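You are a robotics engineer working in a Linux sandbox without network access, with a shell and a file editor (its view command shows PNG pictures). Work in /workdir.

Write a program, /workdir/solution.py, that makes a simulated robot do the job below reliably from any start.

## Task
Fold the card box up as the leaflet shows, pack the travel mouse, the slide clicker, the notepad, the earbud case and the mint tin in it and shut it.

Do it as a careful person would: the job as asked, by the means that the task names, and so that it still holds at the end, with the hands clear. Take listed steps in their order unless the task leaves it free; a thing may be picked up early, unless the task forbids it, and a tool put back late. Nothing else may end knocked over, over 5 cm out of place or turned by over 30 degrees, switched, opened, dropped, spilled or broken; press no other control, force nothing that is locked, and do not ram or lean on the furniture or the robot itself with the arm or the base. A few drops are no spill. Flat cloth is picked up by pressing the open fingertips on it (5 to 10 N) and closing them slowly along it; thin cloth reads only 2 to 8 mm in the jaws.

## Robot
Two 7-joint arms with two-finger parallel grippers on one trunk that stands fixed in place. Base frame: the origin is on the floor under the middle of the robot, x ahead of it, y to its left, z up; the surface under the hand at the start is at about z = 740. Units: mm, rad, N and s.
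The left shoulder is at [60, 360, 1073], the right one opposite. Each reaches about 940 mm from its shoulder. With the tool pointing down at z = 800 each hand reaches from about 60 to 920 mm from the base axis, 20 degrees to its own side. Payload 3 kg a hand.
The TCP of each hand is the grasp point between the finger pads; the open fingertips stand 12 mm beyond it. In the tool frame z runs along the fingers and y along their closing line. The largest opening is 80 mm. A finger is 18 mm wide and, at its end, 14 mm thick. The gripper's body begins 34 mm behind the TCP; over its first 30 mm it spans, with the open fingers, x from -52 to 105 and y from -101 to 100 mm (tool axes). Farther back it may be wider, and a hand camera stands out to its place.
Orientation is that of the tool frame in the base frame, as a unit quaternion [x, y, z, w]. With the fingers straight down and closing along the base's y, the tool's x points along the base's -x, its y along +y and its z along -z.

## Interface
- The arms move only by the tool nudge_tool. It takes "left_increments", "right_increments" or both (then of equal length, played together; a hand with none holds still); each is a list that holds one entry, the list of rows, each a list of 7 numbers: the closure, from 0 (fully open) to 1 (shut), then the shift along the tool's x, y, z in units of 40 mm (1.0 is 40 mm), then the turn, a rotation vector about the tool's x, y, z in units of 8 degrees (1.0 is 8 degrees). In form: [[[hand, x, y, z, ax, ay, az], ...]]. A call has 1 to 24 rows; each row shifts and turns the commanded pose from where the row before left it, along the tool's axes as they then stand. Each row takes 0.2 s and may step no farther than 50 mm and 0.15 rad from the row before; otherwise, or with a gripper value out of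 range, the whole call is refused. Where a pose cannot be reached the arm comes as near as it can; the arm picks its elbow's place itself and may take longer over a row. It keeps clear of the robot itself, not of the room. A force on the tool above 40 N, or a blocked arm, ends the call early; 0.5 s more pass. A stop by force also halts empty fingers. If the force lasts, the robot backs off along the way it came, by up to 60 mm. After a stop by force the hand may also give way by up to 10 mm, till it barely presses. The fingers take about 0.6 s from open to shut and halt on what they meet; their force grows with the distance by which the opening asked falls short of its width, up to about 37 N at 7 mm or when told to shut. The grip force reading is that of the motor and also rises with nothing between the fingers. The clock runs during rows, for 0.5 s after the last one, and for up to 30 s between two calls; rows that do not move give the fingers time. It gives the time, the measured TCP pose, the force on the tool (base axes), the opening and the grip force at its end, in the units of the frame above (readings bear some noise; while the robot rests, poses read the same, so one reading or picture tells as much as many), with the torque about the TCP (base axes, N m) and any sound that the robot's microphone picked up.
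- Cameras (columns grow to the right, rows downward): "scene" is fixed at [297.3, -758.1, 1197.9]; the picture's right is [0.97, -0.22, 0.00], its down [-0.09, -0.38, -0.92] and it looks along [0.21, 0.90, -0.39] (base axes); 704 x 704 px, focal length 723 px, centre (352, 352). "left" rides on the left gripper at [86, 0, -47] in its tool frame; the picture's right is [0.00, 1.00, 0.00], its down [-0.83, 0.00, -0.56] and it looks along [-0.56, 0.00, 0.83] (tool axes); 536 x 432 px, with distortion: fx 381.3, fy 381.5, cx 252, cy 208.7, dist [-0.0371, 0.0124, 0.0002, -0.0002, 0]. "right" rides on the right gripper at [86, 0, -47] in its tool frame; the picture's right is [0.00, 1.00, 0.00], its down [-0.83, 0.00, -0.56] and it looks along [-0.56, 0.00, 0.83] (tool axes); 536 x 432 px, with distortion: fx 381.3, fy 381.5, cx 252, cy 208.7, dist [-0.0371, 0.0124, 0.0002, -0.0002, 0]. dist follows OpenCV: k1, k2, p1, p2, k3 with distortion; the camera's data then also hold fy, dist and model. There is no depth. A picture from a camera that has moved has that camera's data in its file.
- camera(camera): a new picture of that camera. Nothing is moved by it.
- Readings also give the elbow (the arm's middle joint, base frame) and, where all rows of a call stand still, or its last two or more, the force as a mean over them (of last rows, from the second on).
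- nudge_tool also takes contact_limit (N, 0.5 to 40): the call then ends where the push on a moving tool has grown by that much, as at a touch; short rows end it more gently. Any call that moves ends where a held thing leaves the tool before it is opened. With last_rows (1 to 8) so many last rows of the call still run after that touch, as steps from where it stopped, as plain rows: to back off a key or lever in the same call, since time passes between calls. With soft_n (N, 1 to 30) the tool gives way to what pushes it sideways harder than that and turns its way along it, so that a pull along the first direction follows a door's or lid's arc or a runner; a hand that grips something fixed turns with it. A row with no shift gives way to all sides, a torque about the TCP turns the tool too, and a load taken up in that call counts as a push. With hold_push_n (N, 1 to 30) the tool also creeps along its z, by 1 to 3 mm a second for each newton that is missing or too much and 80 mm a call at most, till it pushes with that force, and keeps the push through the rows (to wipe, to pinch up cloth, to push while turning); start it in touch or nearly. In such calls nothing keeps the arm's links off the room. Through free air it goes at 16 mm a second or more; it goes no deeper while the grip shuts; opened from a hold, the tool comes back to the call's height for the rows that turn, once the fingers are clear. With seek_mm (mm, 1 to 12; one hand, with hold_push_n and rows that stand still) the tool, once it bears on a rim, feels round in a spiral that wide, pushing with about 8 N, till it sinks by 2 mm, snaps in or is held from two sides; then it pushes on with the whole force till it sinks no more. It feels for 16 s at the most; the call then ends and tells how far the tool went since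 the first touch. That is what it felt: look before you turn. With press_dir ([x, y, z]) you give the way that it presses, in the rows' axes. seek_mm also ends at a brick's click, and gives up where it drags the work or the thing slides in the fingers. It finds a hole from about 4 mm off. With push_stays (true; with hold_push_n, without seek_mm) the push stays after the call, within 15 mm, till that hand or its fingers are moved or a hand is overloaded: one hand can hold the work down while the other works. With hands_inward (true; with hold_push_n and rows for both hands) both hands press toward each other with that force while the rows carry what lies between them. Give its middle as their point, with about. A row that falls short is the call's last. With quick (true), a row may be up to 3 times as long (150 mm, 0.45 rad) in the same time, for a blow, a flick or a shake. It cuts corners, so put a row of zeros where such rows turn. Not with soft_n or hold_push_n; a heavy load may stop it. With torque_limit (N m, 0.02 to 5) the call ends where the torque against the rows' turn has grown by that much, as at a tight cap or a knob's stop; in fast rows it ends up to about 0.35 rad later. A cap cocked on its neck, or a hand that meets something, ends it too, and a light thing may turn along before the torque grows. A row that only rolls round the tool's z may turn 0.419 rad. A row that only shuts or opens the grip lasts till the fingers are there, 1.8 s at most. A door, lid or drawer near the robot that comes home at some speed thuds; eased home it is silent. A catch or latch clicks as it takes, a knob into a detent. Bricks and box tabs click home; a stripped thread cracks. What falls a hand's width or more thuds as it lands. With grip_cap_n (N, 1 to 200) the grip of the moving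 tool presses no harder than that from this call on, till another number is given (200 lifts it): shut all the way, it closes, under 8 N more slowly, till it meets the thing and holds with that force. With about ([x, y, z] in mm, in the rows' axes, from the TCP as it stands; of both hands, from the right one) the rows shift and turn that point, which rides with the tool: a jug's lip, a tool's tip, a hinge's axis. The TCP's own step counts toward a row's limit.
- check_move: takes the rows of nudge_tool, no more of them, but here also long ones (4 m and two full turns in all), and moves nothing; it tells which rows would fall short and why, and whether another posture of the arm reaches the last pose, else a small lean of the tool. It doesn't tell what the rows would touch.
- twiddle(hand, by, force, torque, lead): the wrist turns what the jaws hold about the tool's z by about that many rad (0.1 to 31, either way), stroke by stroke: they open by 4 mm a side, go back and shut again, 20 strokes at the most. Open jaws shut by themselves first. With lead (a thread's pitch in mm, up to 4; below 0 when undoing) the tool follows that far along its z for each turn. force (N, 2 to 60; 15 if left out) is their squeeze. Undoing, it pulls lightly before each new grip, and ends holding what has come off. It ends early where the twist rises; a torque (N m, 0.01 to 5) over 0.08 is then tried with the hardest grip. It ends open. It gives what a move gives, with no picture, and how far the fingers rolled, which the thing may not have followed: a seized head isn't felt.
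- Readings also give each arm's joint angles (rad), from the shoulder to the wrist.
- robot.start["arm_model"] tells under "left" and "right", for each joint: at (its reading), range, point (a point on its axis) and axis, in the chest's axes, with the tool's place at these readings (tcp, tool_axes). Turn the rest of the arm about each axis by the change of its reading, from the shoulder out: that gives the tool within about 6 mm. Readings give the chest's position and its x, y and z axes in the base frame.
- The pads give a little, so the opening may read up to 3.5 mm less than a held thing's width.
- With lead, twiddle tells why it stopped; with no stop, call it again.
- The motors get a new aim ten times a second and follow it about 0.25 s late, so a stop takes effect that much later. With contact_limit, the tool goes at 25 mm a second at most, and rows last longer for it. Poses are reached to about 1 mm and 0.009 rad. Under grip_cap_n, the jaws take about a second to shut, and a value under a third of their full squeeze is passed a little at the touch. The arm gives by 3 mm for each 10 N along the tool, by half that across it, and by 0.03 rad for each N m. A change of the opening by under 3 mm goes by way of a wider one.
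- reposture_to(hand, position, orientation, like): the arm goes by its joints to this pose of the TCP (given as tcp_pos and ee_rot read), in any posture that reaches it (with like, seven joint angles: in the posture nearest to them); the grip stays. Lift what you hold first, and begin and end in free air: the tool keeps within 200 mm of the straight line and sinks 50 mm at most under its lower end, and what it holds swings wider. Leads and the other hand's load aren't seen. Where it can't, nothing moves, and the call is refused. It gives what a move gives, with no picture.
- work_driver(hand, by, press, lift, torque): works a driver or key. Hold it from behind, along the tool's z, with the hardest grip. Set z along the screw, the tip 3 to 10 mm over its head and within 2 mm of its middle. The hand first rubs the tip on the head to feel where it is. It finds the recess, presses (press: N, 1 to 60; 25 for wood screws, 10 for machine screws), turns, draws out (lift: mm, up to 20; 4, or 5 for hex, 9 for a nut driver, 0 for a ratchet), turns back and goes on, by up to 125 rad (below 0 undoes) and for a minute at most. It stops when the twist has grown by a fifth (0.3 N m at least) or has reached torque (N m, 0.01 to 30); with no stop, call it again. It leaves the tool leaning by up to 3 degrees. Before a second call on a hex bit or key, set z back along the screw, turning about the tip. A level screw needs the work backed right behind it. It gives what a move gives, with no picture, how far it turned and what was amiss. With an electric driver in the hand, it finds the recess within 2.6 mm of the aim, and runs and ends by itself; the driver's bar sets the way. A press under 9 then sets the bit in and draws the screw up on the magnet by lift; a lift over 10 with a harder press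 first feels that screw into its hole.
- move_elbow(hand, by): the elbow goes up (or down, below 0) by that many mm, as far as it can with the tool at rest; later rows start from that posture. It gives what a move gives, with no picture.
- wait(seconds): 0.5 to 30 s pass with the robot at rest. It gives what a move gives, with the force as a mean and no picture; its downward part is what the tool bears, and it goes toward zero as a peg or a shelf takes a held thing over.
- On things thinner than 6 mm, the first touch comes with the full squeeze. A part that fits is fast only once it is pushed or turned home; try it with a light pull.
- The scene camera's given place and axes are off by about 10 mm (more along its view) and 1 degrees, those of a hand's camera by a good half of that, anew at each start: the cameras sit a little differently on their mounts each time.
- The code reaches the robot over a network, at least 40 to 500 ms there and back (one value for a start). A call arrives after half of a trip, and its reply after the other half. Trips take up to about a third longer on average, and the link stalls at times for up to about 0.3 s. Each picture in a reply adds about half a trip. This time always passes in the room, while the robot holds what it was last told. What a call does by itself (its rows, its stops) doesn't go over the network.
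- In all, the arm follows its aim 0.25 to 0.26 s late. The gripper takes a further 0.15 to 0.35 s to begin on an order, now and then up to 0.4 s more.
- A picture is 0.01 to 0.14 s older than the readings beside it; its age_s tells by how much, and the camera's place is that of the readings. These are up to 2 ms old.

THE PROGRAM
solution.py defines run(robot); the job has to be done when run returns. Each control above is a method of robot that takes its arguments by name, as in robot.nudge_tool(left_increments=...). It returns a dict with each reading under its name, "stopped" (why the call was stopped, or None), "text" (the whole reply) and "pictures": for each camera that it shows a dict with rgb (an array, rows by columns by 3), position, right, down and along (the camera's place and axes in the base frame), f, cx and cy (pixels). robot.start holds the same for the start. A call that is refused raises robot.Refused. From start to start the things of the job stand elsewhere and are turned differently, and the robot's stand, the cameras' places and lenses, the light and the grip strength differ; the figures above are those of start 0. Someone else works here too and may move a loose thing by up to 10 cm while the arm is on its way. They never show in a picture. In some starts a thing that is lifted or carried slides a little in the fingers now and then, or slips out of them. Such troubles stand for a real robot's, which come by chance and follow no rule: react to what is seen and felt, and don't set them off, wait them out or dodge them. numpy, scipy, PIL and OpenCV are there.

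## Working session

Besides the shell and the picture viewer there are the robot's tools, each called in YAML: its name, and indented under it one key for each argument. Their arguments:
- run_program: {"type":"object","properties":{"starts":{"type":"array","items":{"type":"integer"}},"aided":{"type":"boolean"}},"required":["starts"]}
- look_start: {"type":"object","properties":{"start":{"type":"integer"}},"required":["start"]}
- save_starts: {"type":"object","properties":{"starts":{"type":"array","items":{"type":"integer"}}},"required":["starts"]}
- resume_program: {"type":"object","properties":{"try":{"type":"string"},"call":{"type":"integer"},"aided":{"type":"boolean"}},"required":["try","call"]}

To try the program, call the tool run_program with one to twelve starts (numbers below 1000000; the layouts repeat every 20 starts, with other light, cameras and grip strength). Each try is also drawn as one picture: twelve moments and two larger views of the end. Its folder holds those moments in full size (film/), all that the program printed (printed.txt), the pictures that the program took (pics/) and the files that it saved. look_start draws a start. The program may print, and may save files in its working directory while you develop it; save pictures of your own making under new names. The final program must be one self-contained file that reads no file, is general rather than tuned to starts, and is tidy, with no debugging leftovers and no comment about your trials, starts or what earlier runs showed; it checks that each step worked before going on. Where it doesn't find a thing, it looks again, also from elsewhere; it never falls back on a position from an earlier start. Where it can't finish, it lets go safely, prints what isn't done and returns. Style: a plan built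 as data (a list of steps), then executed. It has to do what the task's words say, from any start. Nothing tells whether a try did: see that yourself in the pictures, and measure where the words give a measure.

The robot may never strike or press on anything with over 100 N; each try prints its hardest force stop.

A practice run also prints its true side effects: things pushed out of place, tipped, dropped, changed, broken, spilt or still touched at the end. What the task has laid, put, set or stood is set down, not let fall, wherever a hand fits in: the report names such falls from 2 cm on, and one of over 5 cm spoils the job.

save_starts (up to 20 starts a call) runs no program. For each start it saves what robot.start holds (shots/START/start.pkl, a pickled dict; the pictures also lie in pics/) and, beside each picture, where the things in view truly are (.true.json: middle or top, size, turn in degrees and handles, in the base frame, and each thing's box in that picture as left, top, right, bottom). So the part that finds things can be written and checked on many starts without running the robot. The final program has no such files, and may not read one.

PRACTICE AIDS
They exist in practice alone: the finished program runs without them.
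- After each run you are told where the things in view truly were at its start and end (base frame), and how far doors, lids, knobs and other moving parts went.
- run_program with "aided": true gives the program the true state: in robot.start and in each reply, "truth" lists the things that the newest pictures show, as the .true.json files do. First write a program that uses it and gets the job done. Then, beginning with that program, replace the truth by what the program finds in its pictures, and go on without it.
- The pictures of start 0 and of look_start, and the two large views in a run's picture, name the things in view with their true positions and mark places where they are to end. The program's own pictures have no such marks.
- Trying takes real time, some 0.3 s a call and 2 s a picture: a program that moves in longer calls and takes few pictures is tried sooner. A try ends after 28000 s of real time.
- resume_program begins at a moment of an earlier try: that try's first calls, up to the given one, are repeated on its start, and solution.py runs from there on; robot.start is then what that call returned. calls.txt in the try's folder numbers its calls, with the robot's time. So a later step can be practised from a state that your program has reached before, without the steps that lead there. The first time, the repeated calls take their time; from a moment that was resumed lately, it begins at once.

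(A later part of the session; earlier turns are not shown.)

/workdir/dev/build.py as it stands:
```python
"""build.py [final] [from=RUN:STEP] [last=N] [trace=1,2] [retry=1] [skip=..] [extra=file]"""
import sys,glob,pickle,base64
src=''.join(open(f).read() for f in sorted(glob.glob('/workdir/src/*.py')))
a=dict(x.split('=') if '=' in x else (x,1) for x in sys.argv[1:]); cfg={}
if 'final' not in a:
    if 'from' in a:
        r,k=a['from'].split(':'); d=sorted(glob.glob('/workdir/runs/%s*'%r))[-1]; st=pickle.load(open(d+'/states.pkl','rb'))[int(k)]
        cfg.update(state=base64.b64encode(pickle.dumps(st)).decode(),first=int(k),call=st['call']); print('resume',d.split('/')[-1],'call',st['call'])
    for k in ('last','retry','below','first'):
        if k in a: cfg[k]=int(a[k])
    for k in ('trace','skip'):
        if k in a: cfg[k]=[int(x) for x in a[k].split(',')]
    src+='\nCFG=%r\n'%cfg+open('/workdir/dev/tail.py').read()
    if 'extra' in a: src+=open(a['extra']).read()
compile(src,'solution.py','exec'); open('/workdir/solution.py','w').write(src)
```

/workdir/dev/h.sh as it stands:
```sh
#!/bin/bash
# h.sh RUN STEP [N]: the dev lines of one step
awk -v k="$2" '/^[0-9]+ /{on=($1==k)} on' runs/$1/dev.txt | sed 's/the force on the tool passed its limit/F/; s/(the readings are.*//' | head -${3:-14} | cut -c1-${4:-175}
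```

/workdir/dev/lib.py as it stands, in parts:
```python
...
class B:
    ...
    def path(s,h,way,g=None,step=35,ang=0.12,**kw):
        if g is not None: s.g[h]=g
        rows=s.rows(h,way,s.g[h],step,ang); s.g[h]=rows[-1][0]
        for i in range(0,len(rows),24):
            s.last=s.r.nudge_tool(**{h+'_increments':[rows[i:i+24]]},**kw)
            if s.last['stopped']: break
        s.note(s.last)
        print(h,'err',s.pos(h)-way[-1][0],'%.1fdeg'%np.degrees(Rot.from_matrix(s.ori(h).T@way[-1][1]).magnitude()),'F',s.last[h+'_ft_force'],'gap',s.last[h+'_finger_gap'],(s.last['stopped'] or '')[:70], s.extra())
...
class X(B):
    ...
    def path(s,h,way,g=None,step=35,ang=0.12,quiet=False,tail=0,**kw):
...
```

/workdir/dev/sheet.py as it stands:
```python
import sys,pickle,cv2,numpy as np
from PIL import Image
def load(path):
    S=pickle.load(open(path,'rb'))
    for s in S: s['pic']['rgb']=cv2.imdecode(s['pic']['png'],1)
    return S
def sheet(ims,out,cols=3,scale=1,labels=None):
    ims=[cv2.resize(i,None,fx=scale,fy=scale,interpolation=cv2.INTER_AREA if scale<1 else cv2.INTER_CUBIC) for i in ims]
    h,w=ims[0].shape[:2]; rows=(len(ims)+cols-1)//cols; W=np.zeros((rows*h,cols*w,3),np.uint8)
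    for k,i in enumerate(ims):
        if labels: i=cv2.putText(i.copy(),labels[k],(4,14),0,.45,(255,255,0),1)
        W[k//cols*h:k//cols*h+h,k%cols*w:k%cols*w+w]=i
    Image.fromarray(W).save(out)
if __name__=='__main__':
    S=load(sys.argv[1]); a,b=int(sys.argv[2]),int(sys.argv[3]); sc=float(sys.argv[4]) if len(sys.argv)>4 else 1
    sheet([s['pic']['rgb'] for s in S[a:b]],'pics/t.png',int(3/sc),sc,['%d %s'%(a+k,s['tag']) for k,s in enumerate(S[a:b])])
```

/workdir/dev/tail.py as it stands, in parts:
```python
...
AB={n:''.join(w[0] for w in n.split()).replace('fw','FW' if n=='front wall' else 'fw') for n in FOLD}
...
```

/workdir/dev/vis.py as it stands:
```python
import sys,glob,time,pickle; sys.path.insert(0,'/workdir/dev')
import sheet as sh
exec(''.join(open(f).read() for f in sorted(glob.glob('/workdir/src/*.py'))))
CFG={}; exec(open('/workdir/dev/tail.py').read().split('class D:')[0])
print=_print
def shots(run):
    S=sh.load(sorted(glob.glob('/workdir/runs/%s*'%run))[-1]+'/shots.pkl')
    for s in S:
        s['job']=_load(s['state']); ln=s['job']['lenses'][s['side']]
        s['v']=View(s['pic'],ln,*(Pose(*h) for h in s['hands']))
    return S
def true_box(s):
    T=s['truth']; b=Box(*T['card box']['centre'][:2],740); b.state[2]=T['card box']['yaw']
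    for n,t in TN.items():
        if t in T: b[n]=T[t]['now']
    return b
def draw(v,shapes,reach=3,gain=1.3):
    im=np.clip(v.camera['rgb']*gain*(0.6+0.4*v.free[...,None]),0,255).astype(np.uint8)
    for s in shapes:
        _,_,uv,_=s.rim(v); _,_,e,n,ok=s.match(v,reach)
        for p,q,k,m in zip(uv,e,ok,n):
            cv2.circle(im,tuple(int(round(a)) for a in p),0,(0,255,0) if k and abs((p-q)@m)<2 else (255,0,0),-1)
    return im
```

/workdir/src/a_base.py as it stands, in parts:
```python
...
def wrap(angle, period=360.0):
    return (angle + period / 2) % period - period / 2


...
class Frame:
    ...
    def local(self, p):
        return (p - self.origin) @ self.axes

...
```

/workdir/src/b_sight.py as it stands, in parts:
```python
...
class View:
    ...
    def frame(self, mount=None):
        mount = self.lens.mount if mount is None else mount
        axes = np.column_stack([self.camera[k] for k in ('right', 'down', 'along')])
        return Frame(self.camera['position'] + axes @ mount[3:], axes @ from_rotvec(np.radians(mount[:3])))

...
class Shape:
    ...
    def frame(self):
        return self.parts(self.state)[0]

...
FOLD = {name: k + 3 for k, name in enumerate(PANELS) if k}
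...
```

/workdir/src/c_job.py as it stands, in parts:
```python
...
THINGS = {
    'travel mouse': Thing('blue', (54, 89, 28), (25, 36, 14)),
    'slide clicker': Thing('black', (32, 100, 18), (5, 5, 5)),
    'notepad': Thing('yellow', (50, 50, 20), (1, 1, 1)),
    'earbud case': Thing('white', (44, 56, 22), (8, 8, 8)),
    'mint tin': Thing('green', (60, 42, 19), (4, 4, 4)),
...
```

```bash
cd /workdir; python3 - <<'E'
import sys; sys.path.insert(0,'dev')
from vis import *
ims=[];labs=[]
for run in ('070_start2','070_start12','070_start19'):
    S=shots(run)
    for s in S:
        if s['tag'].startswith('22/') and len(ims)<9:
            ims.append(np.clip(s['v'].camera['rgb']*1.3,0,255).astype(np.uint8)); labs.append(run[4:]+' '+s['tag'])
sh.sheet(ims,'/tmp/a.png',3,0.9,labs)
E
python3 dev/build.py from=070_start2:22 first=22 last=22 trace=22 below=200 retry=0
```

```text
resume 070_start2 call 497
```

View /tmp/a.png

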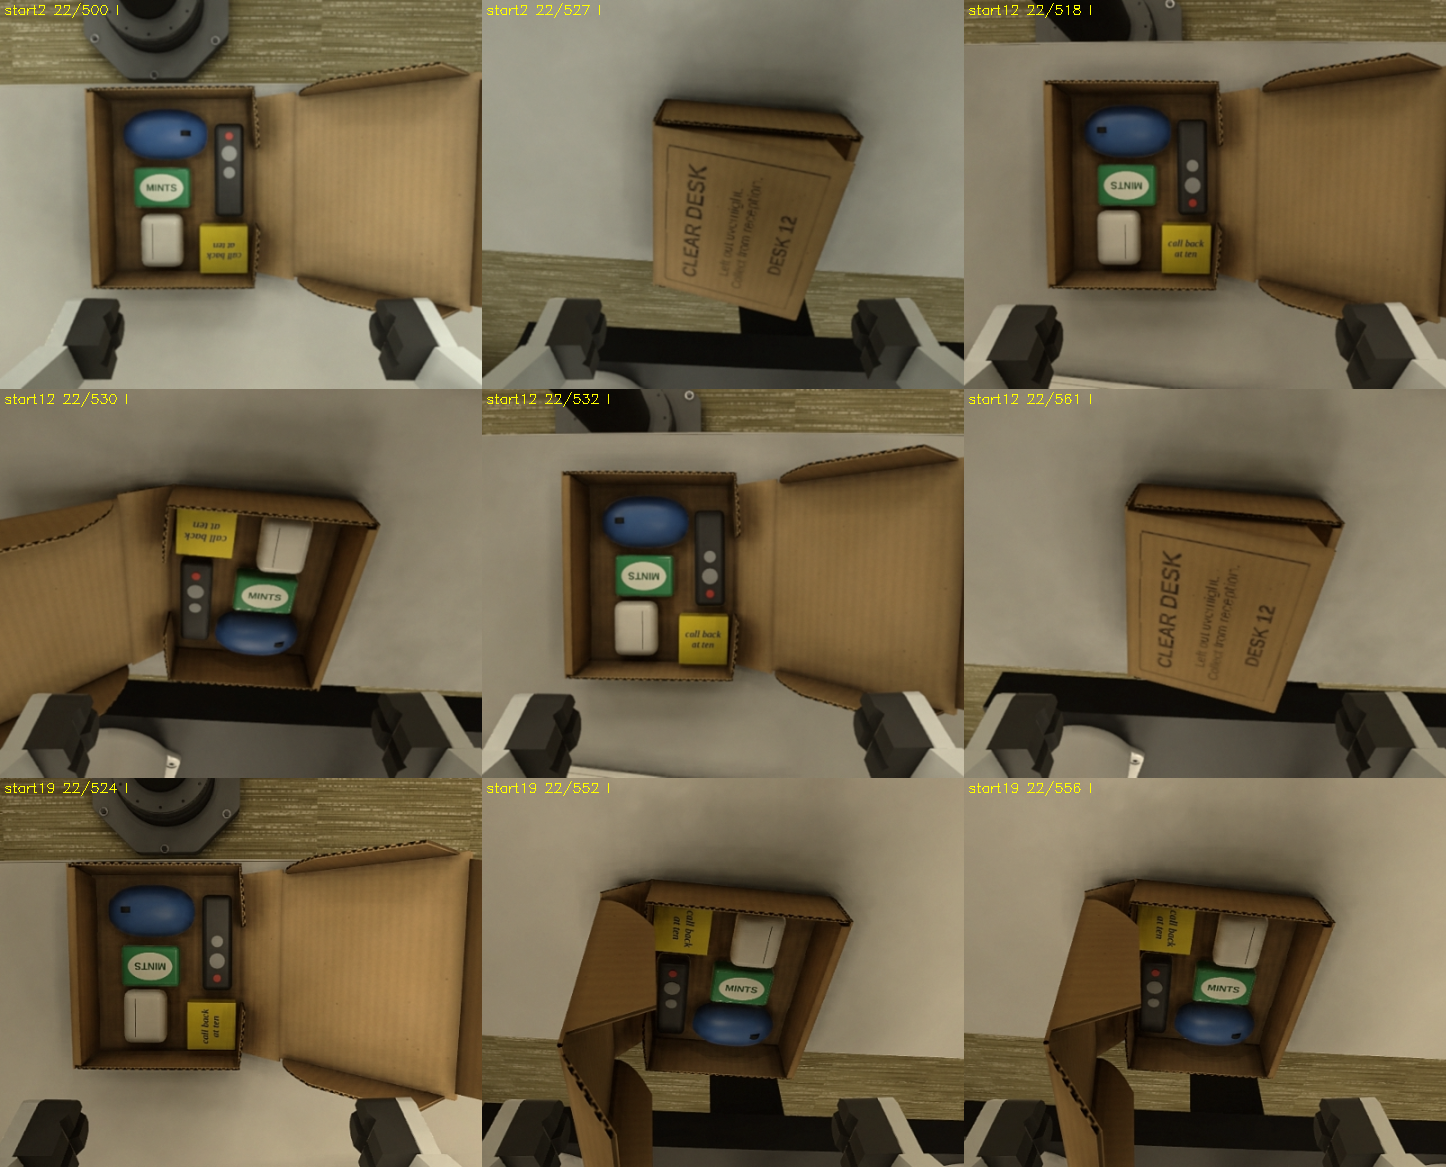

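```bash
cd /workdir; for r in 070_start2 070_start19 064_start1; do echo == $r; grep -E "^22 " runs/$r/log.txt | grep shut_lid | head -26 | sed -E 's/\[[-0-9.]+,[-0-9.]+,[-0-9.]+,[-0-9.]+,[-0-9.]+,[-0-9.]+,[-0-9.]+\] //g' | cut -c1-150; done; ls runs/070_start2/film; head -c 1500 runs/070_start2/calls.txt
```

```text
== 070_start2
22 501 1029 nudge_ shut_lid:1294 | [510,530,837] F[0,0,0] g80.0 | [401,-271,1020] F[-0,0,0] g80.0
22 502 1033 nudge_ shut_lid:1295 | [510,530,837] F[-1,-0,0] g80.0 | [516,42,782] F[-1,0,0] g80.0
22 503 1035 nudge_ shut_lid:1296 | [511,530,837] F[1,-0,0] g80.0 | [514,73,783] F[1,1,0] g80.0
22 504 1037 nudge_ shut_lid:1297 | [509,438,812] F[-0,1,1] g80.0 | [514,73,783] F[-1,0,0] g80.0
22 505 1041 nudge_ shut_lid:1298 | [512,256,890] F[-0,1,-1] g80.0 | [514,73,783] F[-1,1,-1] g80.0
22 506 1043 nudge_ shut_lid:1299 | [512,220,855] F[-0,0,3] g80.0 | [514,72,783] F[1,-0,-0] g80.0
22 507 1045 nudge_ shut_lid:1300 | [512,236,824] F[0,1,2] g80.0 | [514,72,784] F[0,-1,0] g80.0
22 508 1047 nudge_ shut_lid:1301 | [513,229,815] F[-2,-0,17] g79.5 | [514,72,784] F[1,-0,-1] g80.0
22 509 1049 nudge_ shut_lid:1302 | [513,231,816] F[-4,8,18] g79.5 | [514,62,845] F[-0,-7,-2] g80.0
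22 510 1051 nudge_ shut_lid:1304 | [513,229,815] F[1,2,15] g79.4 | [513,72,837] F[-0,-1,-0] g80.0
22 511 1052 nudge_ shut_lid:1304 | [513,228,814] F[-2,1,17] g79.4 | [513,77,824] F[1,-2,-1] g80.0
22 512 1053 nudge_ shut_lid:1304 | [514,228,814] F[-0,5,14] g80.0 | [513,86,816] F[1,-4,1] g80.0
22 513 1054 nudge_ shut_lid:1304 | [513,228,813] F[-2,5,17] g79.5 | [513,87,812] F[-0,-4,-2] g80.0
22 514 1055 nudge_ shut_lid:1304 | [514,227,812] F[-2,4,16] g79.5 | [513,86,810] F[0,-6,-1] g79.9
22 515 1056 nudge_ shut_lid:1304 | [514,225,811] F[-2,5,17] g79.5 | [513,85,808] F[1,-4,-4] g80.0
22 516 1058 nudge_ shut_lid:1305 | [514,225,811] F[-0,3,16] g79.5 | [514,59,809] F[1,0,1] g80.0
22 517 1059 nudge_ shut_lid:1306 | [514,225,811] F[-1,3,17] g79.5 | [514,9,840] F[0,-0,1] g80.0
22 518 1061 nudge_ shut_lid:1308 | [514,224,811] F[-6,4,21] g79.4 | [514,9,840] F[-1,-0,-1] g80.0
22 519 1062 nudge_ shut_lid:1308 | [515,223,813] F[-7,7,31] g79.0 | [514,9,840] F[0,0,-0] g80.0
22 520 1063 nudge_ shut_lid:1308 | [516,221,815] F[-2,1,6] g79.7 | [515,8,840] F[1,-1,-0] g80.0
== 070_start19
22 525 1140 nudge_ shut_lid:1294 | [517,475,837] F[0,0,0] g79.7 | [402,-269,1020] F[0,0,0] g79.5
22 526 1145 nudge_ shut_lid:1295 | [517,475,836] F[-0,0,0] g79.7 | [507,-15,782] F[-0,-0,-1] g79.5
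22 527 1147 nudge_ shut_lid:1296 | [517,475,837] F[0,-0,0] g79.7 | [511,14,783] F[-1,-0,0] g79.5
22 528 1149 nudge_ shut_lid:1297 | [516,371,829] F[-1,0,-0] g79.7 | [511,14,782] F[-1,1,0] g79.5
22 529 1152 nudge_ shut_lid:1298 | [514,197,888] F[0,0,-0] g79.7 | [511,14,783] F[0,1,0] g79.5
22 530 1155 nudge_ shut_lid:1299 | [514,160,854] F[-0,0,1] g79.7 | [511,14,783] F[1,-0,-0] g79.5
22 531 1157 nudge_ shut_lid:1300 | [513,177,823] F[1,1,1] g79.7 | [511,14,783] F[-0,-1,0] g79.6
22 532 1159 nudge_ shut_lid:1301 | [514,170,815] F[-2,0,19] g79.7 | [510,14,783] F[0,-0,-0] g79.5
22 533 1161 nudge_ shut_lid:1302 | [515,173,816] F[-5,10,20] g79.4 | [511,4,844] F[-1,-9,-2] g79.9
22 534 1163 nudge_ shut_lid:1304 | [515,173,817] F[-4,9,21] g79.4 | [511,10,835] F[1,-8,-5] g79.8
22 535 1164 nudge_ shut_lid:1304 | [516,171,816] F[-4,8,19] g78.9 | [511,17,821] F[2,-6,-6] g79.7
22 536 1165 nudge_ shut_lid:1304 | [516,170,816] F[-4,8,19] g79.0 | [511,26,814] F[1,-4,-7] g79.7
22 537 1166 nudge_ shut_lid:1304 | [516,169,816] F[-4,8,22] g79.1 | [511,28,809] F[2,-5,-9] g79.7
22 538 1168 nudge_ shut_lid:1304 | [516,169,817] F[-7,9,27] g78.6 | [511,27,807] F[4,-6,-10] g79.6
22 539 1169 nudge_ shut_lid:1304 | [517,168,818] F[-8,12,32] g77.7 | [511,27,806] F[2,-6,-6] g79.6
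22 540 1171 nudge_ shut_lid:1305 | [517,166,812] F[-1,7,19] g79.1 | [510,-3,807] F[0,-7,-4] g79.8
22 541 1172 nudge_ shut_lid:1306 | [517,165,810] F[5,1,14] g79.0 | [510,-48,839] F[1,0,0] g79.7
22 542 1173 nudge_ shut_lid:1308 | [516,163,808] F[3,0,16] g78.9 | [510,-49,840] F[-1,0,0] g79.7
22 543 1175 nudge_ shut_lid:1308 | [516,162,806] F[2,4,17] g79.1 | [510,-49,840] F[1,0,0] g79.7
22 544 1176 nudge_ shut_lid:1308 | [516,161,805] F[-1,6,20] g78.9 | [509,-48,839] F[1,0,-0] g79.7
22 545 1178 nudge_ shut_lid:1308 | [516,160,806] F[-3,6,28] g78.2 | [509,-48,839] F[0,-1,0] g79.7
22 547 1183 nudge_ shut_lid:1310 | [514,160,810] F[0,1,2] g80.1 | [510,-48,839] F[0,-0,0] g79.7
22 548 1185 nudge_ shut_lid:1311 | [514,160,910] F[1,0,2] g80.0 | [510,-48,839] F[-1,0,0] g79.7
22 561 1228 nudge_ shut_lid:1294 | [520,469,944] F[-1,0,-1] g80.1 | [400,-272,1020] F[1,0,0] g79.7
22 562 1230 nudge_ shut_lid:1294 | [521,470,836] F[-0,0,0] g80.1 | [400,-272,1020] F[-0,-0,0] g79.7
22 563 1235 nudge_ shut_lid:1295 | [521,470,836] F[0,-0,0] g80.1 | [508,-19,785] F[1,-0,-1] g79.7
== 064_start1
22 523 1142 nudge_ shut_lid:1268 | [406,369,838] F[0,1,0] g79.9 | [402,-270,1019] F[-0,-1,-0] g79.8
22 524 1146 nudge_ shut_lid:1269 | [406,369,838] F[-0,-1,0] g79.9 | [410,-120,782] F[-0,0,0] g79.8
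22 525 1147 nudge_ shut_lid:1270 | [406,369,838] F[-1,-0,0] g79.9 | [413,-90,784] F[0,-0,1] g79.8
22 526 1149 nudge_ shut_lid:1271 | [405,268,826] F[-1,0,-0] g79.9 | [413,-90,784] F[-1,-0,-0] g79.8
22 527 1153 nudge_ shut_lid:1272 | [406,94,887] F[1,0,-1] g79.9 | [413,-90,784] F[1,-0,0] g79.8
22 528 1155 nudge_ shut_lid:1273 | [408,56,852] F[0,0,2] g79.9 | [413,-90,784] F[0,0,-2] g79.8
22 529 1158 nudge_ shut_lid:1274 | [408,74,822] F[0,1,0] g79.9 | [413,-90,784] F[1,0,-0] g79.8
22 530 1160 nudge_ shut_lid:1275 | [408,66,814] F[-2,2,24] g79.6 | [412,-90,784] F[0,-1,0] g79.8
22 531 1162 nudge_ shut_lid:1276 | [408,66,814] F[-1,0,24] g79.6 | [412,-95,847] F[-0,-0,0] g79.8
22 532 1163 nudge_ shut_lid:1278 | [408,66,814] F[-1,0,24] g79.5 | [412,-88,839] F[-0,-1,0] g79.8
22 533 1165 nudge_ shut_lid:1278 | [408,66,814] F[-1,1,24] g79.5 | [414,-83,825] F[-2,-2,0] g79.8
22 534 1166 nudge_ shut_lid:1278 | [409,66,813] F[-0,5,24] g79.5 | [414,-76,819] F[2,-6,1] g79.7
22 535 1167 nudge_ shut_lid:1278 | [409,65,812] F[-2,7,25] g79.5 | [414,-75,814] F[1,-6,-1] g79.7
22 536 1168 nudge_ shut_lid:1278 | [409,64,811] F[-4,8,24] g79.6 | [414,-76,812] F[2,-6,-2] g79.7
22 537 1170 nudge_ shut_lid:1278 | [409,62,811] F[-6,7,23] g79.6 | [413,-76,810] F[2,-8,-4] g79.8
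22 538 1172 nudge_ shut_lid:1279 | [410,61,810] F[-2,2,20] g79.6 | [414,-103,811] F[-1,0,-0] g79.8
22 539 1173 nudge_ shut_lid:1280 | [410,61,810] F[-1,2,21] g79.6 | [413,-151,842] F[-1,1,0] g79.8
22 540 1174 nudge_ shut_lid:1282 | [410,60,807] F[-2,2,19] g80.0 | [413,-151,842] F[-0,0,0] g79.8
22 541 1176 nudge_ shut_lid:1282 | [410,58,804] F[-2,3,21] g80.0 | [413,-151,842] F[-1,-0,1] g79.8
22 542 1177 nudge_ shut_lid:1282 | [410,57,803] F[-1,7,22] g80.0 | [413,-151,842] F[-0,0,-0] g79.8
22 543 1179 nudge_ shut_lid:1282 | [410,56,803] F[-3,4,23] g79.5 | [413,-151,842] F[-0,0,0] g79.8
22 545 1184 nudge_ shut_lid:1284 | [409,57,808] F[-0,-0,-1] g79.8 | [414,-151,842] F[-0,0,0] g79.8
22 546 1185 nudge_ shut_lid:1285 | [411,56,909] F[0,-0,-1] g79.8 | [414,-152,842] F[0,0,-1] g79.8
00_0s.png
01_38s.png
02_81s.png
03_137s.png
04_196s.png
05_275s.png
06_381s.png
07_527s.png
08_689s.png
09_852s.png
10_996s.png
11_1126s.png
1 1.7 s nudge_tool
2 1.8 s camera
3 3.6 s nudge_tool
4 3.7 s camera
5 5.4 s nudge_tool
6 7.8 s nudge_tool
7 7.8 s camera
8 10.5 s nudge_tool
9 10.6 s camera
10 13.8 s nudge_tool
11 13.8 s camera
12 16.9 s nudge_tool
13 22.4 s nudge_tool
14 24.0 s reposture_to
15 24.1 s camera
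16 26.7 s nudge_tool
17 27.9 s reposture_to
18 27.9 s camera
19 29.6 s nudge_tool
20 29.7 s camera
21 32.7 s nudge_tool
22 32.8 s camera
23 37.9 s nudge_tool
24 40.1 s reposture_to
25 40.1 s camera
26 42.0 s nudge_tool
27 42.1 s camera
28 44.9 s nudge_tool
29 46.8 s nudge_tool
30 46.9 s camera
31 51.6 s nudge_tool
32 56.1 s nudge_tool
33 56.9 s nudge_tool
34 58.9 s nudge_tool
35 60.5 s nudge_tool
36 61.9 s nudge_tool
37 63.2 s nudge_tool
38 64.8 s nudge_tool
39 66.4 s nudge_tool
40 67.8 s nudge_tool
41 72.4 s nudge_tool
42 73.3 s nudge_tool
43 77.2 s nudge_tool
44 81.0 s nudge_tool
45 81.1 s camera
46 85.8 s nudge_tool
47 89.7 s nudge_tool
48 90.5 s nudge_tool
49 92.5 s nudge_tool
50 93.8 s nudge_tool
51 95.2 s nudge_tool
52 96.8 s nudge_tool
53 98.2 s nudge_tool
54 100.1 s nudge_tool
55 102.1 s nudge_tool
56 104.1 s nudge_tool
57 105.0 s nudge_tool
58 109.6 s nudge_tool
59 113.4 s nudge_tool
60 113.4 s camera
61 115.7 s nudge_tool
62 119.6 s nudge_tool
63 121.2 s nudge_tool
64 123.4 s nudge_tool
65 124.8 s nudge_tool
66 127.0 s nudge_tool
67 128.4 s nudge_tool
68 130.1 s nudge_tool
69 134.0 s nudge_tool
70 135.8 s nudge_tool
71 135.9 s camera
72 136.9 s nudge_tool
73 137.0 s camera
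74 138.9 s nudge_tool
```

```bash
cd /workdir; python3 - <<'E'
import sys; sys.path.insert(0,'dev')
from vis import *
for run in ('064_start1','070_start2','070_start12','070_start19'):
    S=shots(run)
    s=[s for s in S if s['tag'].startswith('22/')][0]
    b=true_box(s); T=s['truth']
    print(run,{n:(b.frame.local(np.array(T[n]['centre'])).round(1).tolist(),round(wrap(T[n]['yaw']-b.state[2],90),1)) for n in THINGS})
    print({AB[n]:b[n] for n in FOLD})
print(T['notepad']); print(T['card box lid']); print(T['card box'])
E
grep -h "in box" runs/070_start2/dev.txt | cut -c1-150; tail -1 runs/064_start1/dev.txt
```

```text
  thing#34 travel mouse  1.00 moved [ 2.4  3.8 -1.6] err [ 1.6 -0.7] tilt 0 z 757.0 in box [-34.2 -11. ]
  thing#35 travel mouse  0.98 moved [1.4 0.2 1. ] err [ 2.2 -0.6] tilt 0 z 757.0 in box [-55.3 -10.7]
  thing#37 slide clicker  0.97 moved [2.2 2.5 0.8] err [ 1.5 -1.3] tilt 0 z 752.0 in box [-17.5  55.3]
  thing#41 notepad  1.00 moved [ 2.3 -0.7  0. ] err [ 1.7 -0.7] tilt 0 z 753.0 in box [65.8  1. ]
  thing#42 notepad  0.75 moved [ 0.4  1.4 -0.3] err [ 0.9 -0.3] tilt 0 z 753.0 in box [66.6 49.3]
  thing#44 earbud case  0.95 moved [ 1.7  0.6 -0.3] err [ 0.5 -1.1] tilt 0 z 754.0 in box [ 57.5 -17. ]
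  thing#46 mint tin  0.88 moved [ 1.2 -1.7 -0.6] err [ 1.2 -0. ] tilt 0 z 752.0 in box [  0.  -14.8]Traceback (most recent call last):
  File "<stdin>", line 5, in <module>
IndexError: list index out of range
tail: cannot open 'runs/064_start1/dev.txt' for reading: No such file or directory
```

```bash
cd /workdir; python3 - <<'E'
import sys; sys.path.insert(0,'dev')
from vis import *
for run in ('070_start2','070_start12','070_start19'):
    S=shots(run)
    s=[s for s in S if s['tag'].startswith('22/')][0]
    b=true_box(s); T=s['truth']
    print(run,{n:(b.frame.local(np.array(T[n]['centre'])).round(1).tolist(),round(wrap(T[n]['yaw']-b.state[2],90),1)) for n in THINGS})
    print({AB[n]:b[n] for n in FOLD})
print(T['notepad']); print(T['card box lid']); print(T['card box'])
E
for s in 12 19; do grep -h "in box" runs/070_start$s/dev.txt | cut -c1-150; done; tail -2 runs/064_start1/printed.txt | cut -c1-200
```

```text
070_start2 {'travel mouse': ([-56.0, -13.0, 17.0], np.float64(0.0)), 'slide clicker': ([-18.0, 55.0, 12.0], np.float64(0.0)), 'notepad': ([66.0, 49.0, 13.0], np.float64(0.0)), 'earbud case': ([58.0, -18.0, 14.0], np.float64(0.0)), 'mint tin': ([0.0, -17.0, 12.0], np.float64(0.0))}
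{'FW': np.float64(89.5), 'wt': np.float64(81.7), 'iw': np.float64(97.4), 'bw': np.float64(36.9), 'l': np.float64(-0.7), 'lf': np.float64(48.6), 'ns': np.float64(89.0), 'nfe': np.float64(89.6), 'nbe': np.float64(84.7), 'nw': np.float64(87.9), 'fs': np.float64(89.0), 'ffe': np.float64(89.6), 'fbe': np.float64(84.5), 'fw': np.float64(90.3)}
070_start12 {'travel mouse': ([-54.8, -11.0, 17.0], np.float64(1.0)), 'slide clicker': ([-18.0, 55.7, 12.0], np.float64(1.0)), 'notepad': ([66.1, 50.2, 13.0], np.float64(0.0)), 'earbud case': ([56.4, -20.0, 14.0], np.float64(1.0)), 'mint tin': ([0.2, -11.0, 12.0], np.float64(0.0))}
{'FW': np.float64(89.5), 'wt': np.float64(80.4), 'iw': np.float64(98.7), 'bw': np.float64(40.1), 'l': np.float64(-0.3), 'lf': np.float64(48.6), 'ns': np.float64(89.0), 'nfe': np.float64(89.6), 'nbe': np.float64(85.0), 'nw': np.float64(87.2), 'fs': np.float64(89.0), 'ffe': np.float64(89.6), 'fbe': np.float64(85.0), 'fw': np.float64(90.1)}
070_start19 {'travel mouse': ([-56.0, -12.0, 17.0], np.float64(-1.0)), 'slide clicker': ([-23.0, 56.0, 12.0], np.float64(0.0)), 'notepad': ([63.0, 50.0, 13.0], np.float64(-1.0)), 'earbud case': ([54.0, -20.0, 14.0], np.float64(-1.0)), 'mint tin': ([0.0, -13.0, 12.0], np.float64(-1.0))}
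{'FW': np.float64(89.5), 'wt': np.float64(81.8), 'iw': np.float64(97.3), 'bw': np.float64(38.5), 'l': np.float64(-0.3), 'lf': np.float64(48.6), 'ns': np.float64(89.1), 'nfe': np.float64(89.6), 'nbe': np.float64(85.4), 'nw': np.float64(87.5), 'fs': np.float64(89.1), 'ffe': np.float64(89.6), 'fbe': np.float64(84.8), 'fw': np.float64(88.3)}
{'name': 'notepad', 'centre': [575.0, 163.0, 753.0], 'size': [50.0, 50.0, 20.0], 'yaw': 179.0, 'tilt': 0, 'foot_top_z': [743.0, 763.0]}
{'name': 'card box lid', 'centre': [513.0, 293.0, 819.0], 'moves': 'turns', 'axis': [1.0, -0.01, 0.0], 'pivot': [513.0, 232.0, 772.0], 'now': -0.3, 'shut_open': [90.0, 0.0]}
{'name': 'card box', 'centre': [512.0, 113.0, 741.0], 'size': [193.0, 163.0, 3.0], 'yaw': 0.0, 'tilt': 0, 'foot_top_z': [740.0, 743.0]}
  thing#35 travel mouse  1.00 moved [3.2 3.5 0.5] err [ 1.6 -1.2] tilt 0 z 757.0 in box [-33.1 -10.9]
  thing#36 travel mouse  0.99 moved [ 2.6 -0.1  0.4] err [ 2.2 -1.3] tilt 0 z 757.0 in box [-54.6 -10.7]
  thing#38 slide clicker  0.93 moved [ 1.1 -0.6  0.5] err [ 0.9 -1.2] tilt 0 z 752.0 in box [-17.8  55.3]
  thing#40 notepad  0.94 moved [1.  0.9 0. ] err [ 1.6 -0.6] tilt 0 z 753.0 in box [65.9  0.7]
  thing#41 notepad  0.87 moved [ 0.3 -1.   0.4] err [ 0.9 -0.3] tilt 0 z 753.0 in box [66.4 47.9]
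  thing#43 earbud case  0.98 moved [ 0.4 -2.9 -0.3] err [ 0.9 -1.1] tilt 0 z 754.0 in box [ 55.5 -19.2]
  thing#45 mint tin  1.01 moved [ 1.   1.  -0.1] err [ 1.6 -1.2] tilt 0 z 752.0 in box [ 0.1 -9.8]
  thing#37 travel mouse  1.00 moved [-0.   3.  -0.1] err [0.2 0.4] tilt 0 z 757.0 in box [-34.6 -13.1]
  thing#38 travel mouse  0.98 moved [ 1.   1.1 -0.4] err [-0.2  0.8] tilt 0 z 757.0 in box [-55.5 -11.9]
  thing#40 slide clicker  0.91 moved [-1.2 -0.2  0.7] err [-0.1  0.1] tilt 0 z 752.0 in box [-23.4  54.8]
  thing#42 notepad  0.96 moved [4.2 0.1 0. ] err [ 0.9 -0.5] tilt 0 z 753.0 in box [62.7  0.3]
  thing#43 notepad  0.93 moved [ 0.6  0.7 -0.6] err [ 1.1 -0.1] tilt 0 z 753.0 in box [63.3 49.3]
  thing#45 earbud case  0.98 moved [-2.3  1.2 -0.5] err [-0.3  0.9] tilt 0 z 754.0 in box [ 54.3 -21. ]
  thing#47 mint tin  0.88 moved [ 1.9 -0.9 -0.5] err [0.4 0.7] tilt 0 z 752.0 in box [  0.4 -14. ]
UNDONE []
end t=1246 real 1214 table 740.1 FW90 wt89 iw92 bw89 l94 lf85 ns90 nfe90 nbe90 nw88 fs90 ffe90 fbe90 fw88
```

```bash
cd /workdir; python3 - <<'E'
import sys; sys.path.insert(0,'dev')
from vis import *
S=shots('070_start12'); last=None
for s in S:
    T=s['truth']; r=[(n,t['centre'],t['tilt']) for n,t in T.items() if 'black' in n]
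    if r!=last: print(s['tag'],r); last=r
E
grep -E "^22 5(1[5-9]|2[0-4]) " runs/070_start12/log.txt | cut -c1-200; cat runs/070_start12/printed.txt | cut -c1-200 | head -20; for a in "0 1" "2 1" "2 19" "6 10" "9 14" "12 9" "19 2"; do set -- $a; echo "== $a"; dev/h.sh 070_start$1 $2 30 170 | grep -v "^  thing\|^  see.*| *$" | head -9; done
```

```text
0/2 r [('black bag roll', [450.0, -275.0, 822.0], 0)]
22/561 l [('black bag roll', [422.0, -398.0, 791.0], 90)]
22 515 1094 nudge_ park:734 | [420,521,1010] [-0.4,-0.4,-0,2.6,0,0.9,-0.4] F[0,0,-0] g79.7 | [399,-270,1019] [0.4,-0.6,-0.2,2.8,-0.1,0.9,0.3] F[1,0,-0] g79.6
22 516 1096 nudge_ view_from:746 | [429,250,1027] [-0.1,-0.1,0.4,2.3,0.1,1.5,0.2] F[-0,-0,-0] g79.7 | [400,-271,1020] [0.4,-0.6,-0.2,2.8,-0.1,0.9,0.4] F[0,0,0] g79.6
22 517 1098 repost straighten:254 | [429,251,1027] [0.3,-0.1,-0,2.3,0.1,1.5,0.2] F[1,0,0] g79.7 | [400,-270,1020] [0.4,-0.6,-0.2,2.8,-0.1,0.9,0.4] F[-0,-1,1] g79.6
22 519 1102 nudge_ shut_lid:1294 | [407,554,836] [-0.3,0.5,-0.5,2.2,0.8,1.6,0.2] F[2,-0,-0] g79.7 | [400,-271,1020] [0.4,-0.6,-0.2,2.8,-0.1,0.9,0.4] F[-0,-0,1] g79.6
22 520 1108 nudge_ shut_lid:1295 | [407,553,836] [-0.3,0.5,-0.5,2.2,0.8,1.6,0.2] F[-0,0,0] g79.7 | [400,-48,893] [0.8,0,-0,2.6,-1.5,0.4,-0.9] F[1,-0,0] g79.6
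22 521 1111 nudge_ shut_lid:1295 | [406,554,836] [-0.3,0.5,-0.5,2.2,0.8,1.6,0.2] F[1,-0,0] g79.7 | [400,57,834] [-0.5,1.2,1.1,2.1,-2.8,0,-1.7] F[-0,-0,-0] g79.6
22 522 1113 nudge_ clear_hands:1607 | [406,554,836] [-0.3,0.5,-0.5,2.2,0.8,1.6,0.2] F[-1,0,-1] g79.7 | [397,17,863] [-0.6,1.1,1.1,2.2,-2.7,-0,-1.9] F[-0,-0,-0] g79.6
22 523 1115 nudge_ clear_hands:1607 | [407,597,860] [-0.3,0.6,-0.6,2.1,0.8,1.7,0.2] F[1,0,0] g79.7 | [396,17,864] [-0.6,1.1,1.1,2.2,-2.7,-0,-1.9] F[1,0,-0] g79.6
22 524 1120 nudge_ park:734 | [407,597,860] [-0.3,0.6,-0.6,2.1,0.8,1.7,0.2] F[0,0,-1] g79.7 | [398,-159,991] [-1.2,0.7,2,2.5,-0.9,1.4,-0.5] F[0,1,-1] g79.6
UNDONE [] step 23 hitches [9, 22, 22]
== 0 1
1 raise the near side call 34 t=51 box [408 199   4]
   ! 48 carry:918 row 4 (left hand): F at 40 
HITCH 73 [('lift_near_side', 1068), ('clasp', 1037)]
    . 73  box 14,2,19,0,8 ns21 fs3 R(-95,-60,41 F-0,-0,0 g19)
raise the near side: the near side is not between the fingers
  see#17  0.92 0.92 0.92 0.91 moved [10 -5  0] ns=11 (10) | ns10
1 raise the near side call 80 t=151 box [374 195   1]
  see#20  1.00 0.93 1.00 1.00 moved [-3  1  1] ns=50 (50) | ns50 fs1
== 2 1
1 raise the near side call 27 t=42 box [588 266 -25]
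HITCH 65 [('lift_near_side', 1068), ('clasp', 1037)]
    . 65  box 12,0,20,-0,8 ns21 fs3 R(-97,-61,43 F-0,0,-0 g19)
raise the near side: the near side is not between the fingers
  see#14  0.98 0.98 0.97 0.67 moved [ -1 -10  -1] ns=10 (9) | ns9 fs1
1 raise the near side call 71 t=136 box [512 220  -2]
  see#16  0.99 0.91 0.99 0.99 moved [-2  3  2] ns=50 (50) | ns50
== 2 19
19 pack the notepad call 425 t=884 box [514 170   0]
  drawn clear notepad [23.5  8.6]
   ! 438 pick_up:1458 row 5 (right hand): the held thing left the tool; the commanded 
HITCH 439 [('pack', 1533), ('pick_up', 1459), ('check_grip', 1466)]
    . 439  box -1,3,1,-0,0  R(137,-314,84 F0,-1,-0 g4)
pack the notepad: the notepad is not in the jaws
19 pack the notepad call 446 t=924 box [512 173   0]
   ! 459 view_from:746  (row 7: the arm is stretched; short by 17.0 mm and 0.105 rad)
   ! 466 view_from:746  (row 10: the arm is stretched; short by 5.0 mm and 0.105 rad)
== 6 10
10 roll the inner wall in call 265 t=585 box [368 149   0]
   ! 269 roll_front:1191 row 7 (left hand): F at 41 
   ! 270 roll_front:1191 row 4 (left hand): F at 41 
HITCH 270 [('roll_front', 1191), ('travel', 244), ('go', 212)]
    . 270  box -1,-1,2,0,0  L(-1,241,15 F-0,-3,7 g80) R(-0,-181,134 F-0,0,1 g62)
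roll the inner wall in: stopped in row 4 (left hand): F at 41 N 
10 roll the inner wall in call 276 t=613 box [367 148   0]
   ! 285 roll_front:1196 row 3 (right hand): the held thing left the tool; the commanded 
   ! 299 wait:139  heard: click, click
== 9 14
14 set the near wing square call 384 t=822 box [492 125  -1]
   ! 398 view_from:746  (row 2: joint 5, 6 at its end (1 is at the shoulder); short by 18.0 mm and 0.017 rad)
   ! 399 view_from:746  (row 1: joint 5, 6 at its end (1 is at the shoulder); short by 27.0 mm and 0.017 rad)
   ! 400 view_from:746  (row 1: joint 5, 6 at its end (1 is at the shoulder); short by 27.0 mm and 0.017 rad)
   ! 401 view_from:746  (row 1: joint 5, 6 at its end (1 is at the shoulder); short by 24.0 mm and 0.017 rad)
   ! 402 view_from:746  (row 1: joint 5, 6 at its end (1 is at the shoulder); short by 23.0 mm and 0.017 rad)
  see#33 FAILED 0.94 0.48 0.52 0.95 0.94 0.48 0.52 0.95 moved [0 0 0] ERR [-3.1  0.4  0.1] nw=87 (90) | wt87 iw92 nw90
   ! 404 view_from:746  (row 1: joint 5, 6 at its end (1 is at the shoulder); short by 22.0 mm and 0.0 rad)
   ! 405 view_from:746  (row 1: joint 5, 6 at its end (1 is at the shoulder); short by 44.0 mm and 0.017 rad)
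== 12 9
9 raise the front wall call 223 t=464 box [432 255   1]
   ! 248 lift_front:1167  (row 9: the arm would meet the other arm; short by 4.0 mm and 0.035 rad)
   ! 249 lift_front:1167  (row 1: the arm would meet the other arm; short by 15.0 mm and 0.087 rad)
   ! 250 lift_front:1167  (row 1: the arm would meet the other arm; short by 16.0 mm and 0.087 rad)
   ! 251 lift_front:1167  (row 1: the arm would meet the other arm; short by 16.0 mm and 0.087 rad)
   ! 252 lift_front:1167  (row 1: the arm would meet the other arm; short by 16.0 mm and 0.087 rad)
HITCH 252 [('lift_front', 1167), ('go', 212), ('play', 179)]
    . 252  box -1,1,8,1,4 FW87 wt10 iw22 bw3 nfe89 ffe89 L(1,240,15 F-4,-3,29 g80) R(14,-65,88 F-1,-3,1 g3)
raise the front wall: a pose is out of reach
== 19 2
2 set the near side square call 117 t=234 box [503 169   0]
   ! 123 set_square:1102 row 9 (left hand): F at 40 
  see#18  0.88 0.88 0.88 0.88 moved [32  4  6] ns=53 (52) | ns52
HITCH 132 []
    . 132  box 1,1,2,-0,0 
set the near side square: the near side stands at only 53 degrees
2 set the near side square call 135 t=276 box [536 174   6]
  see#20  0.93 0.73 0.73 0.93 moved [6 1 1] ns=86 (86) | ns86 nfe-9 nbe-10
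```

View /workdir/runs/070_start12/film.png

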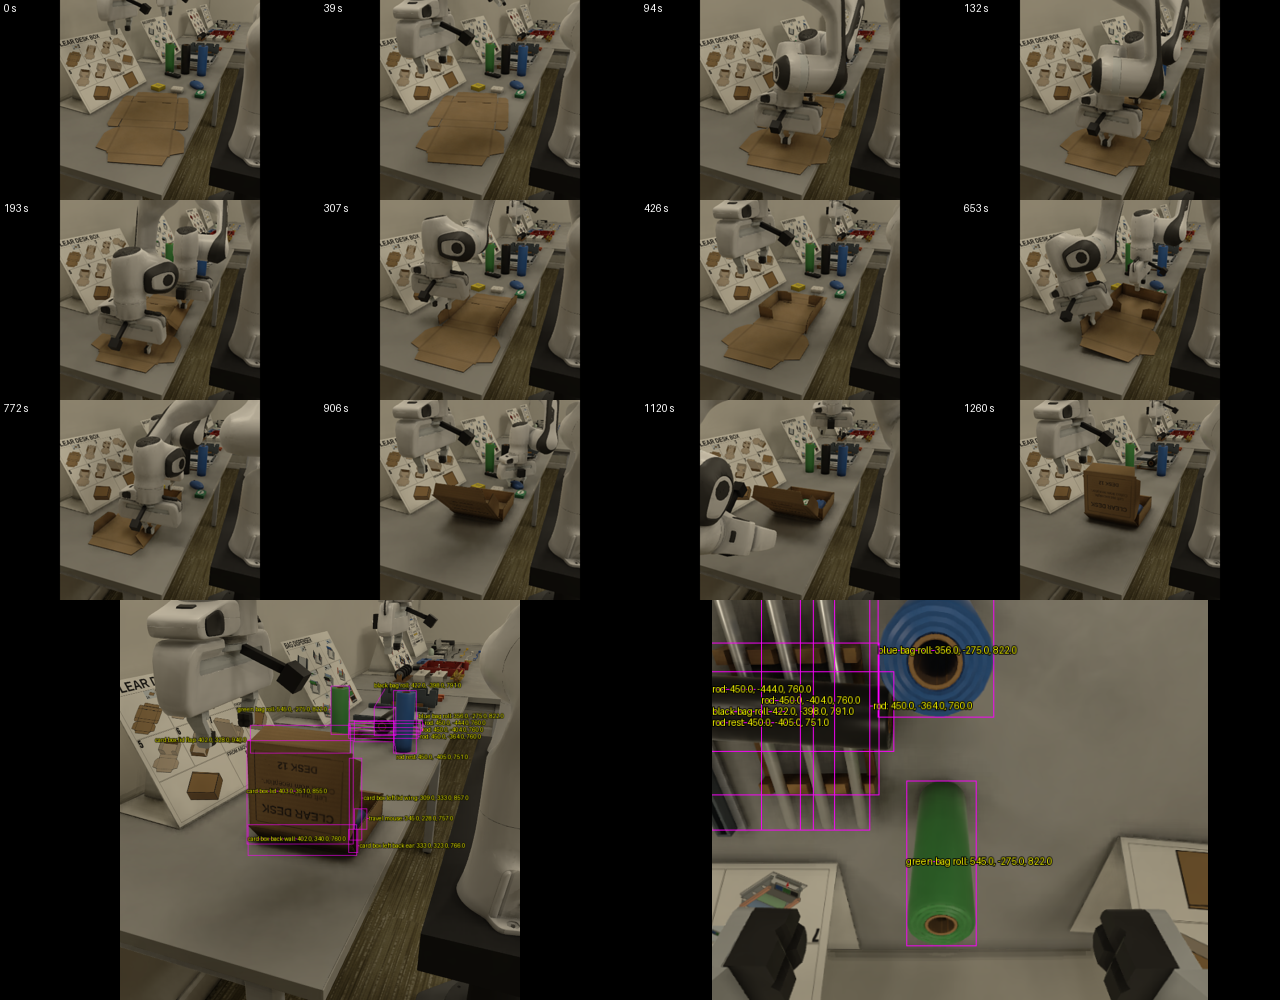

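```bash
cd /workdir; grep -E "^22 5(2[5-9]|3[0-7]|4[0-2]|49|5[0-9]) " runs/070_start12/log.txt | sed -E 's/ \| \[.*\| / | /' | cut -c1-200; echo; grep -E "^22 50[23] " runs/070_start2/log.txt | sed -E 's/ \| \[.*\| / | /'; grep -E "^22 52[67] " runs/070_start19/log.txt | sed -E 's/ \| \[.*\| / | /'; grep -E "^22 52[45] " runs/064_start1/log.txt | sed -E 's/ \| \[.*\| / | /'; cat dev/layouts.py | head -30; python3 - <<'E'
import pickle
s=pickle.load(open('/workdir/shots/0/start.pkl','rb'))
import numpy as np
np.set_printoptions(precision=1,suppress=True)
for k,v in s['arm_model']['right'].items(): print(k,np.array(v).round(2).tolist())
E
```

```text
22 525 1124 nudge_ park:734 | [400,-270,1019] [-2,0.9,2.2,2.7,-0.7,1.2,0.8] F[-0,-1,0] g79.6
22 526 1129 repost straighten:254 | [400,-269,1020] [0.2,-0.6,0,2.8,0,0.9,0.3] F[0,-0,0] g79.6
22 527 1133 nudge_ park:734 | [400,-270,1019] [0.2,-0.6,0,2.8,0,0.9,0.3] F[0,-0,-1] g79.6
22 528 1135 repost straighten:254 | [400,-270,1020] [0.2,-0.6,0,2.8,0,0.9,0.3] F[0,-0,0] g79.6
22 529 1140 nudge_ view_from:746 | [400,-270,1020] [0.2,-0.6,0,2.8,0,0.9,0.3] F[0,-0,0] g79.6
22 531 1146 nudge_ view_from:746 | [400,-270,1019] [0.2,-0.6,0,2.8,0,0.9,0.3] F[0,-1,0] g79.6
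22 533 1151 nudge_ shut_lid:1294 | [400,-270,1020] [0.2,-0.6,0,2.8,0,0.9,0.3] F[0,0,-1] g79.6
22 534 1156 nudge_ shut_lid:1295 | [401,-47,894] [0.6,0,0.2,2.6,-1.5,0.4,-0.9] F[0,-0,-1] g79.6
22 535 1160 nudge_ shut_lid:1295 | [400,64,784] [-0.4,1.3,1,2,-2.8,-0,-2] F[-0,-0,0] g79.6
22 536 1162 nudge_ shut_lid:1296 | [402,95,784] [-0.4,1.4,1,2,-2.6,-0,-2.1] F[-0,-1,0] g79.6
22 537 1163 nudge_ shut_lid:1297 | [401,95,783] [-0.4,1.4,1,2,-2.6,-0,-2.1] F[-1,0,-0] g79.6
22 540 1172 nudge_ shut_lid:1300 | [401,95,783] [-0.4,1.4,1,2,-2.6,-0,-2.1] F[0,-0,0] g79.6
22 541 1174 nudge_ shut_lid:1301 | [400,95,783] [-0.4,1.4,1,2,-2.6,-0,-2.1] F[0,1,0] g79.6
22 542 1176 nudge_ shut_lid:1302 | [400,88,846] [-0.4,1.2,1,2.1,-2.4,-0,-2.2] F[0,0,0] g79.6
22 549 1185 nudge_ shut_lid:1305 | [400,81,809] [-0.4,1.3,1,2,-2.5,-0,-2.2] F[-0,-0,-0] g79.7
22 550 1186 nudge_ shut_lid:1306 | [400,32,839] [-0.6,1.2,1,2.2,-2.5,-0.1,-2.2] F[0,-0,-0] g79.7
22 551 1188 nudge_ shut_lid:1308 | [400,32,839] [-0.6,1.2,1,2.2,-2.5,-0.1,-2.2] F[-0,0,0] g79.7
22 552 1189 nudge_ shut_lid:1308 | [401,31,839] [-0.6,1.2,1,2.2,-2.5,-0.1,-2.2] F[0,-1,0] g79.7
22 553 1191 nudge_ clear_hands:1607 | [400,-9,867] [-0.7,1.1,1,2.2,-2.5,-0.2,-2.2] F[1,1,1] g79.7
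22 554 1192 nudge_ clear_hands:1607 | [400,-9,867] [-0.7,1.1,1,2.2,-2.5,-0.2,-2.2] F[-0,-0,-0] g79.7
22 555 1198 nudge_ park:734 | [401,-169,991] [-1.3,0.7,2,2.5,-0.9,1.4,-0.5] F[1,0,-1] g79.7
22 556 1201 nudge_ park:734 | [400,-271,1021] [-1.9,0.9,2.2,2.7,-0.7,1.2,0.8] F[1,-0,-1] g79.7
22 557 1206 repost straighten:254 | [400,-271,1020] [0.2,-0.6,0,2.8,0,0.9,0.2] F[-1,1,0] g79.7
22 558 1208 nudge_ park:734 | [400,-270,1021] [0.2,-0.6,0,2.7,0,0.9,0.2] F[0,0,1] g79.7
22 559 1210 repost straighten:254 | [400,-270,1021] [0.2,-0.6,0,2.7,0,0.9,0.2] F[0,1,0] g79.7

22 502 1033 nudge_ shut_lid:1295 | [516,42,782] [0.4,0.7,0.2,2,1.7,0.7,0.5] F[-1,0,0] g80.0
22 503 1035 nudge_ shut_lid:1296 | [514,73,783] [0.4,0.7,0.3,2,1.7,0.6,0.5] F[1,1,0] g80.0
22 526 1145 nudge_ shut_lid:1295 | [507,-15,782] [0.3,0.6,0.2,2.2,1.7,0.7,0.5] F[-0,-0,-1] g79.5
22 527 1147 nudge_ shut_lid:1296 | [511,14,783] [0.4,0.6,0.2,2.1,1.8,0.7,0.5] F[-1,-0,0] g79.5
22 524 1146 nudge_ shut_lid:1269 | [410,-120,782] [0.3,0.4,0,2.6,1.8,0.9,0.2] F[-0,0,0] g79.8
22 525 1147 nudge_ shut_lid:1270 | [413,-90,784] [0.4,0.4,0.1,2.5,1.8,0.9,0.3] F[0,-0,1] g79.8
import json,glob,numpy as np
def truth(k):
    T={}
    for f in sorted(glob.glob(f'/workdir/shots/{k}/pics/*.true.json')):
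        for t in json.load(open(f))['things']: T[t['name']]=t
    return T
EDGE=dict(enumerate([255,305,405,355,405,255,255,355,355,355,405,405,255,355,405,255,305,305,405,405]))
if __name__=='__main__':
  for k in range(20):
    T=truth(k); f=lambda n:'%4d,%4d'%tuple(T[n]['centre'][:2]) if n in T else '    ?    '
    l=T.get('box leaflet')
    print('%2d e%d box %s %3d | leaf %s %s |'%(k,EDGE[k]-6,f('card box'),T['card box']['yaw'],f('box leaflet'),'%3d'%(l['yaw']+90) if l else ''),*[f(n) for n in ('travel mouse','slide clicker','notepad','earbud case','mint tin')],'| roll',f('black bag roll'))
at [0.09, 0.08, 0.04, 1.97, -0.0, 1.09, 0.14]
range [[-2.86, 2.86], [-1.73, 1.73], [-2.86, 2.86], [0.1, 3.04], [-2.86, 2.86], [-0.58, 3.12], [-3.65, 2.08]]
point [[60.0, -360.0, 0.0], [60.0, -360.0, 0.0], [84.5, -357.7, 315.0], [166.0, -346.6, 308.6], [541.3, -295.2, 204.8], [541.3, -295.2, 204.8], [628.5, -283.2, 97.8]]
axis [[0.0, 0.0, 1.0], [-0.09, 1.0, 0.0], [0.08, 0.01, 1.0], [-0.13, 0.99, 0.0], [0.88, 0.12, -0.46], [-0.14, 0.99, 0.0], [0.0, 0.0, -1.0]]Traceback (most recent call last):
  File "<stdin>", line 5, in <module>
numpy._core._exceptions._UFuncOutputCastingError: Cannot cast ufunc 'multiply' output from dtype('float64') to dtype('bool') with casting rule 'same_kind'
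```

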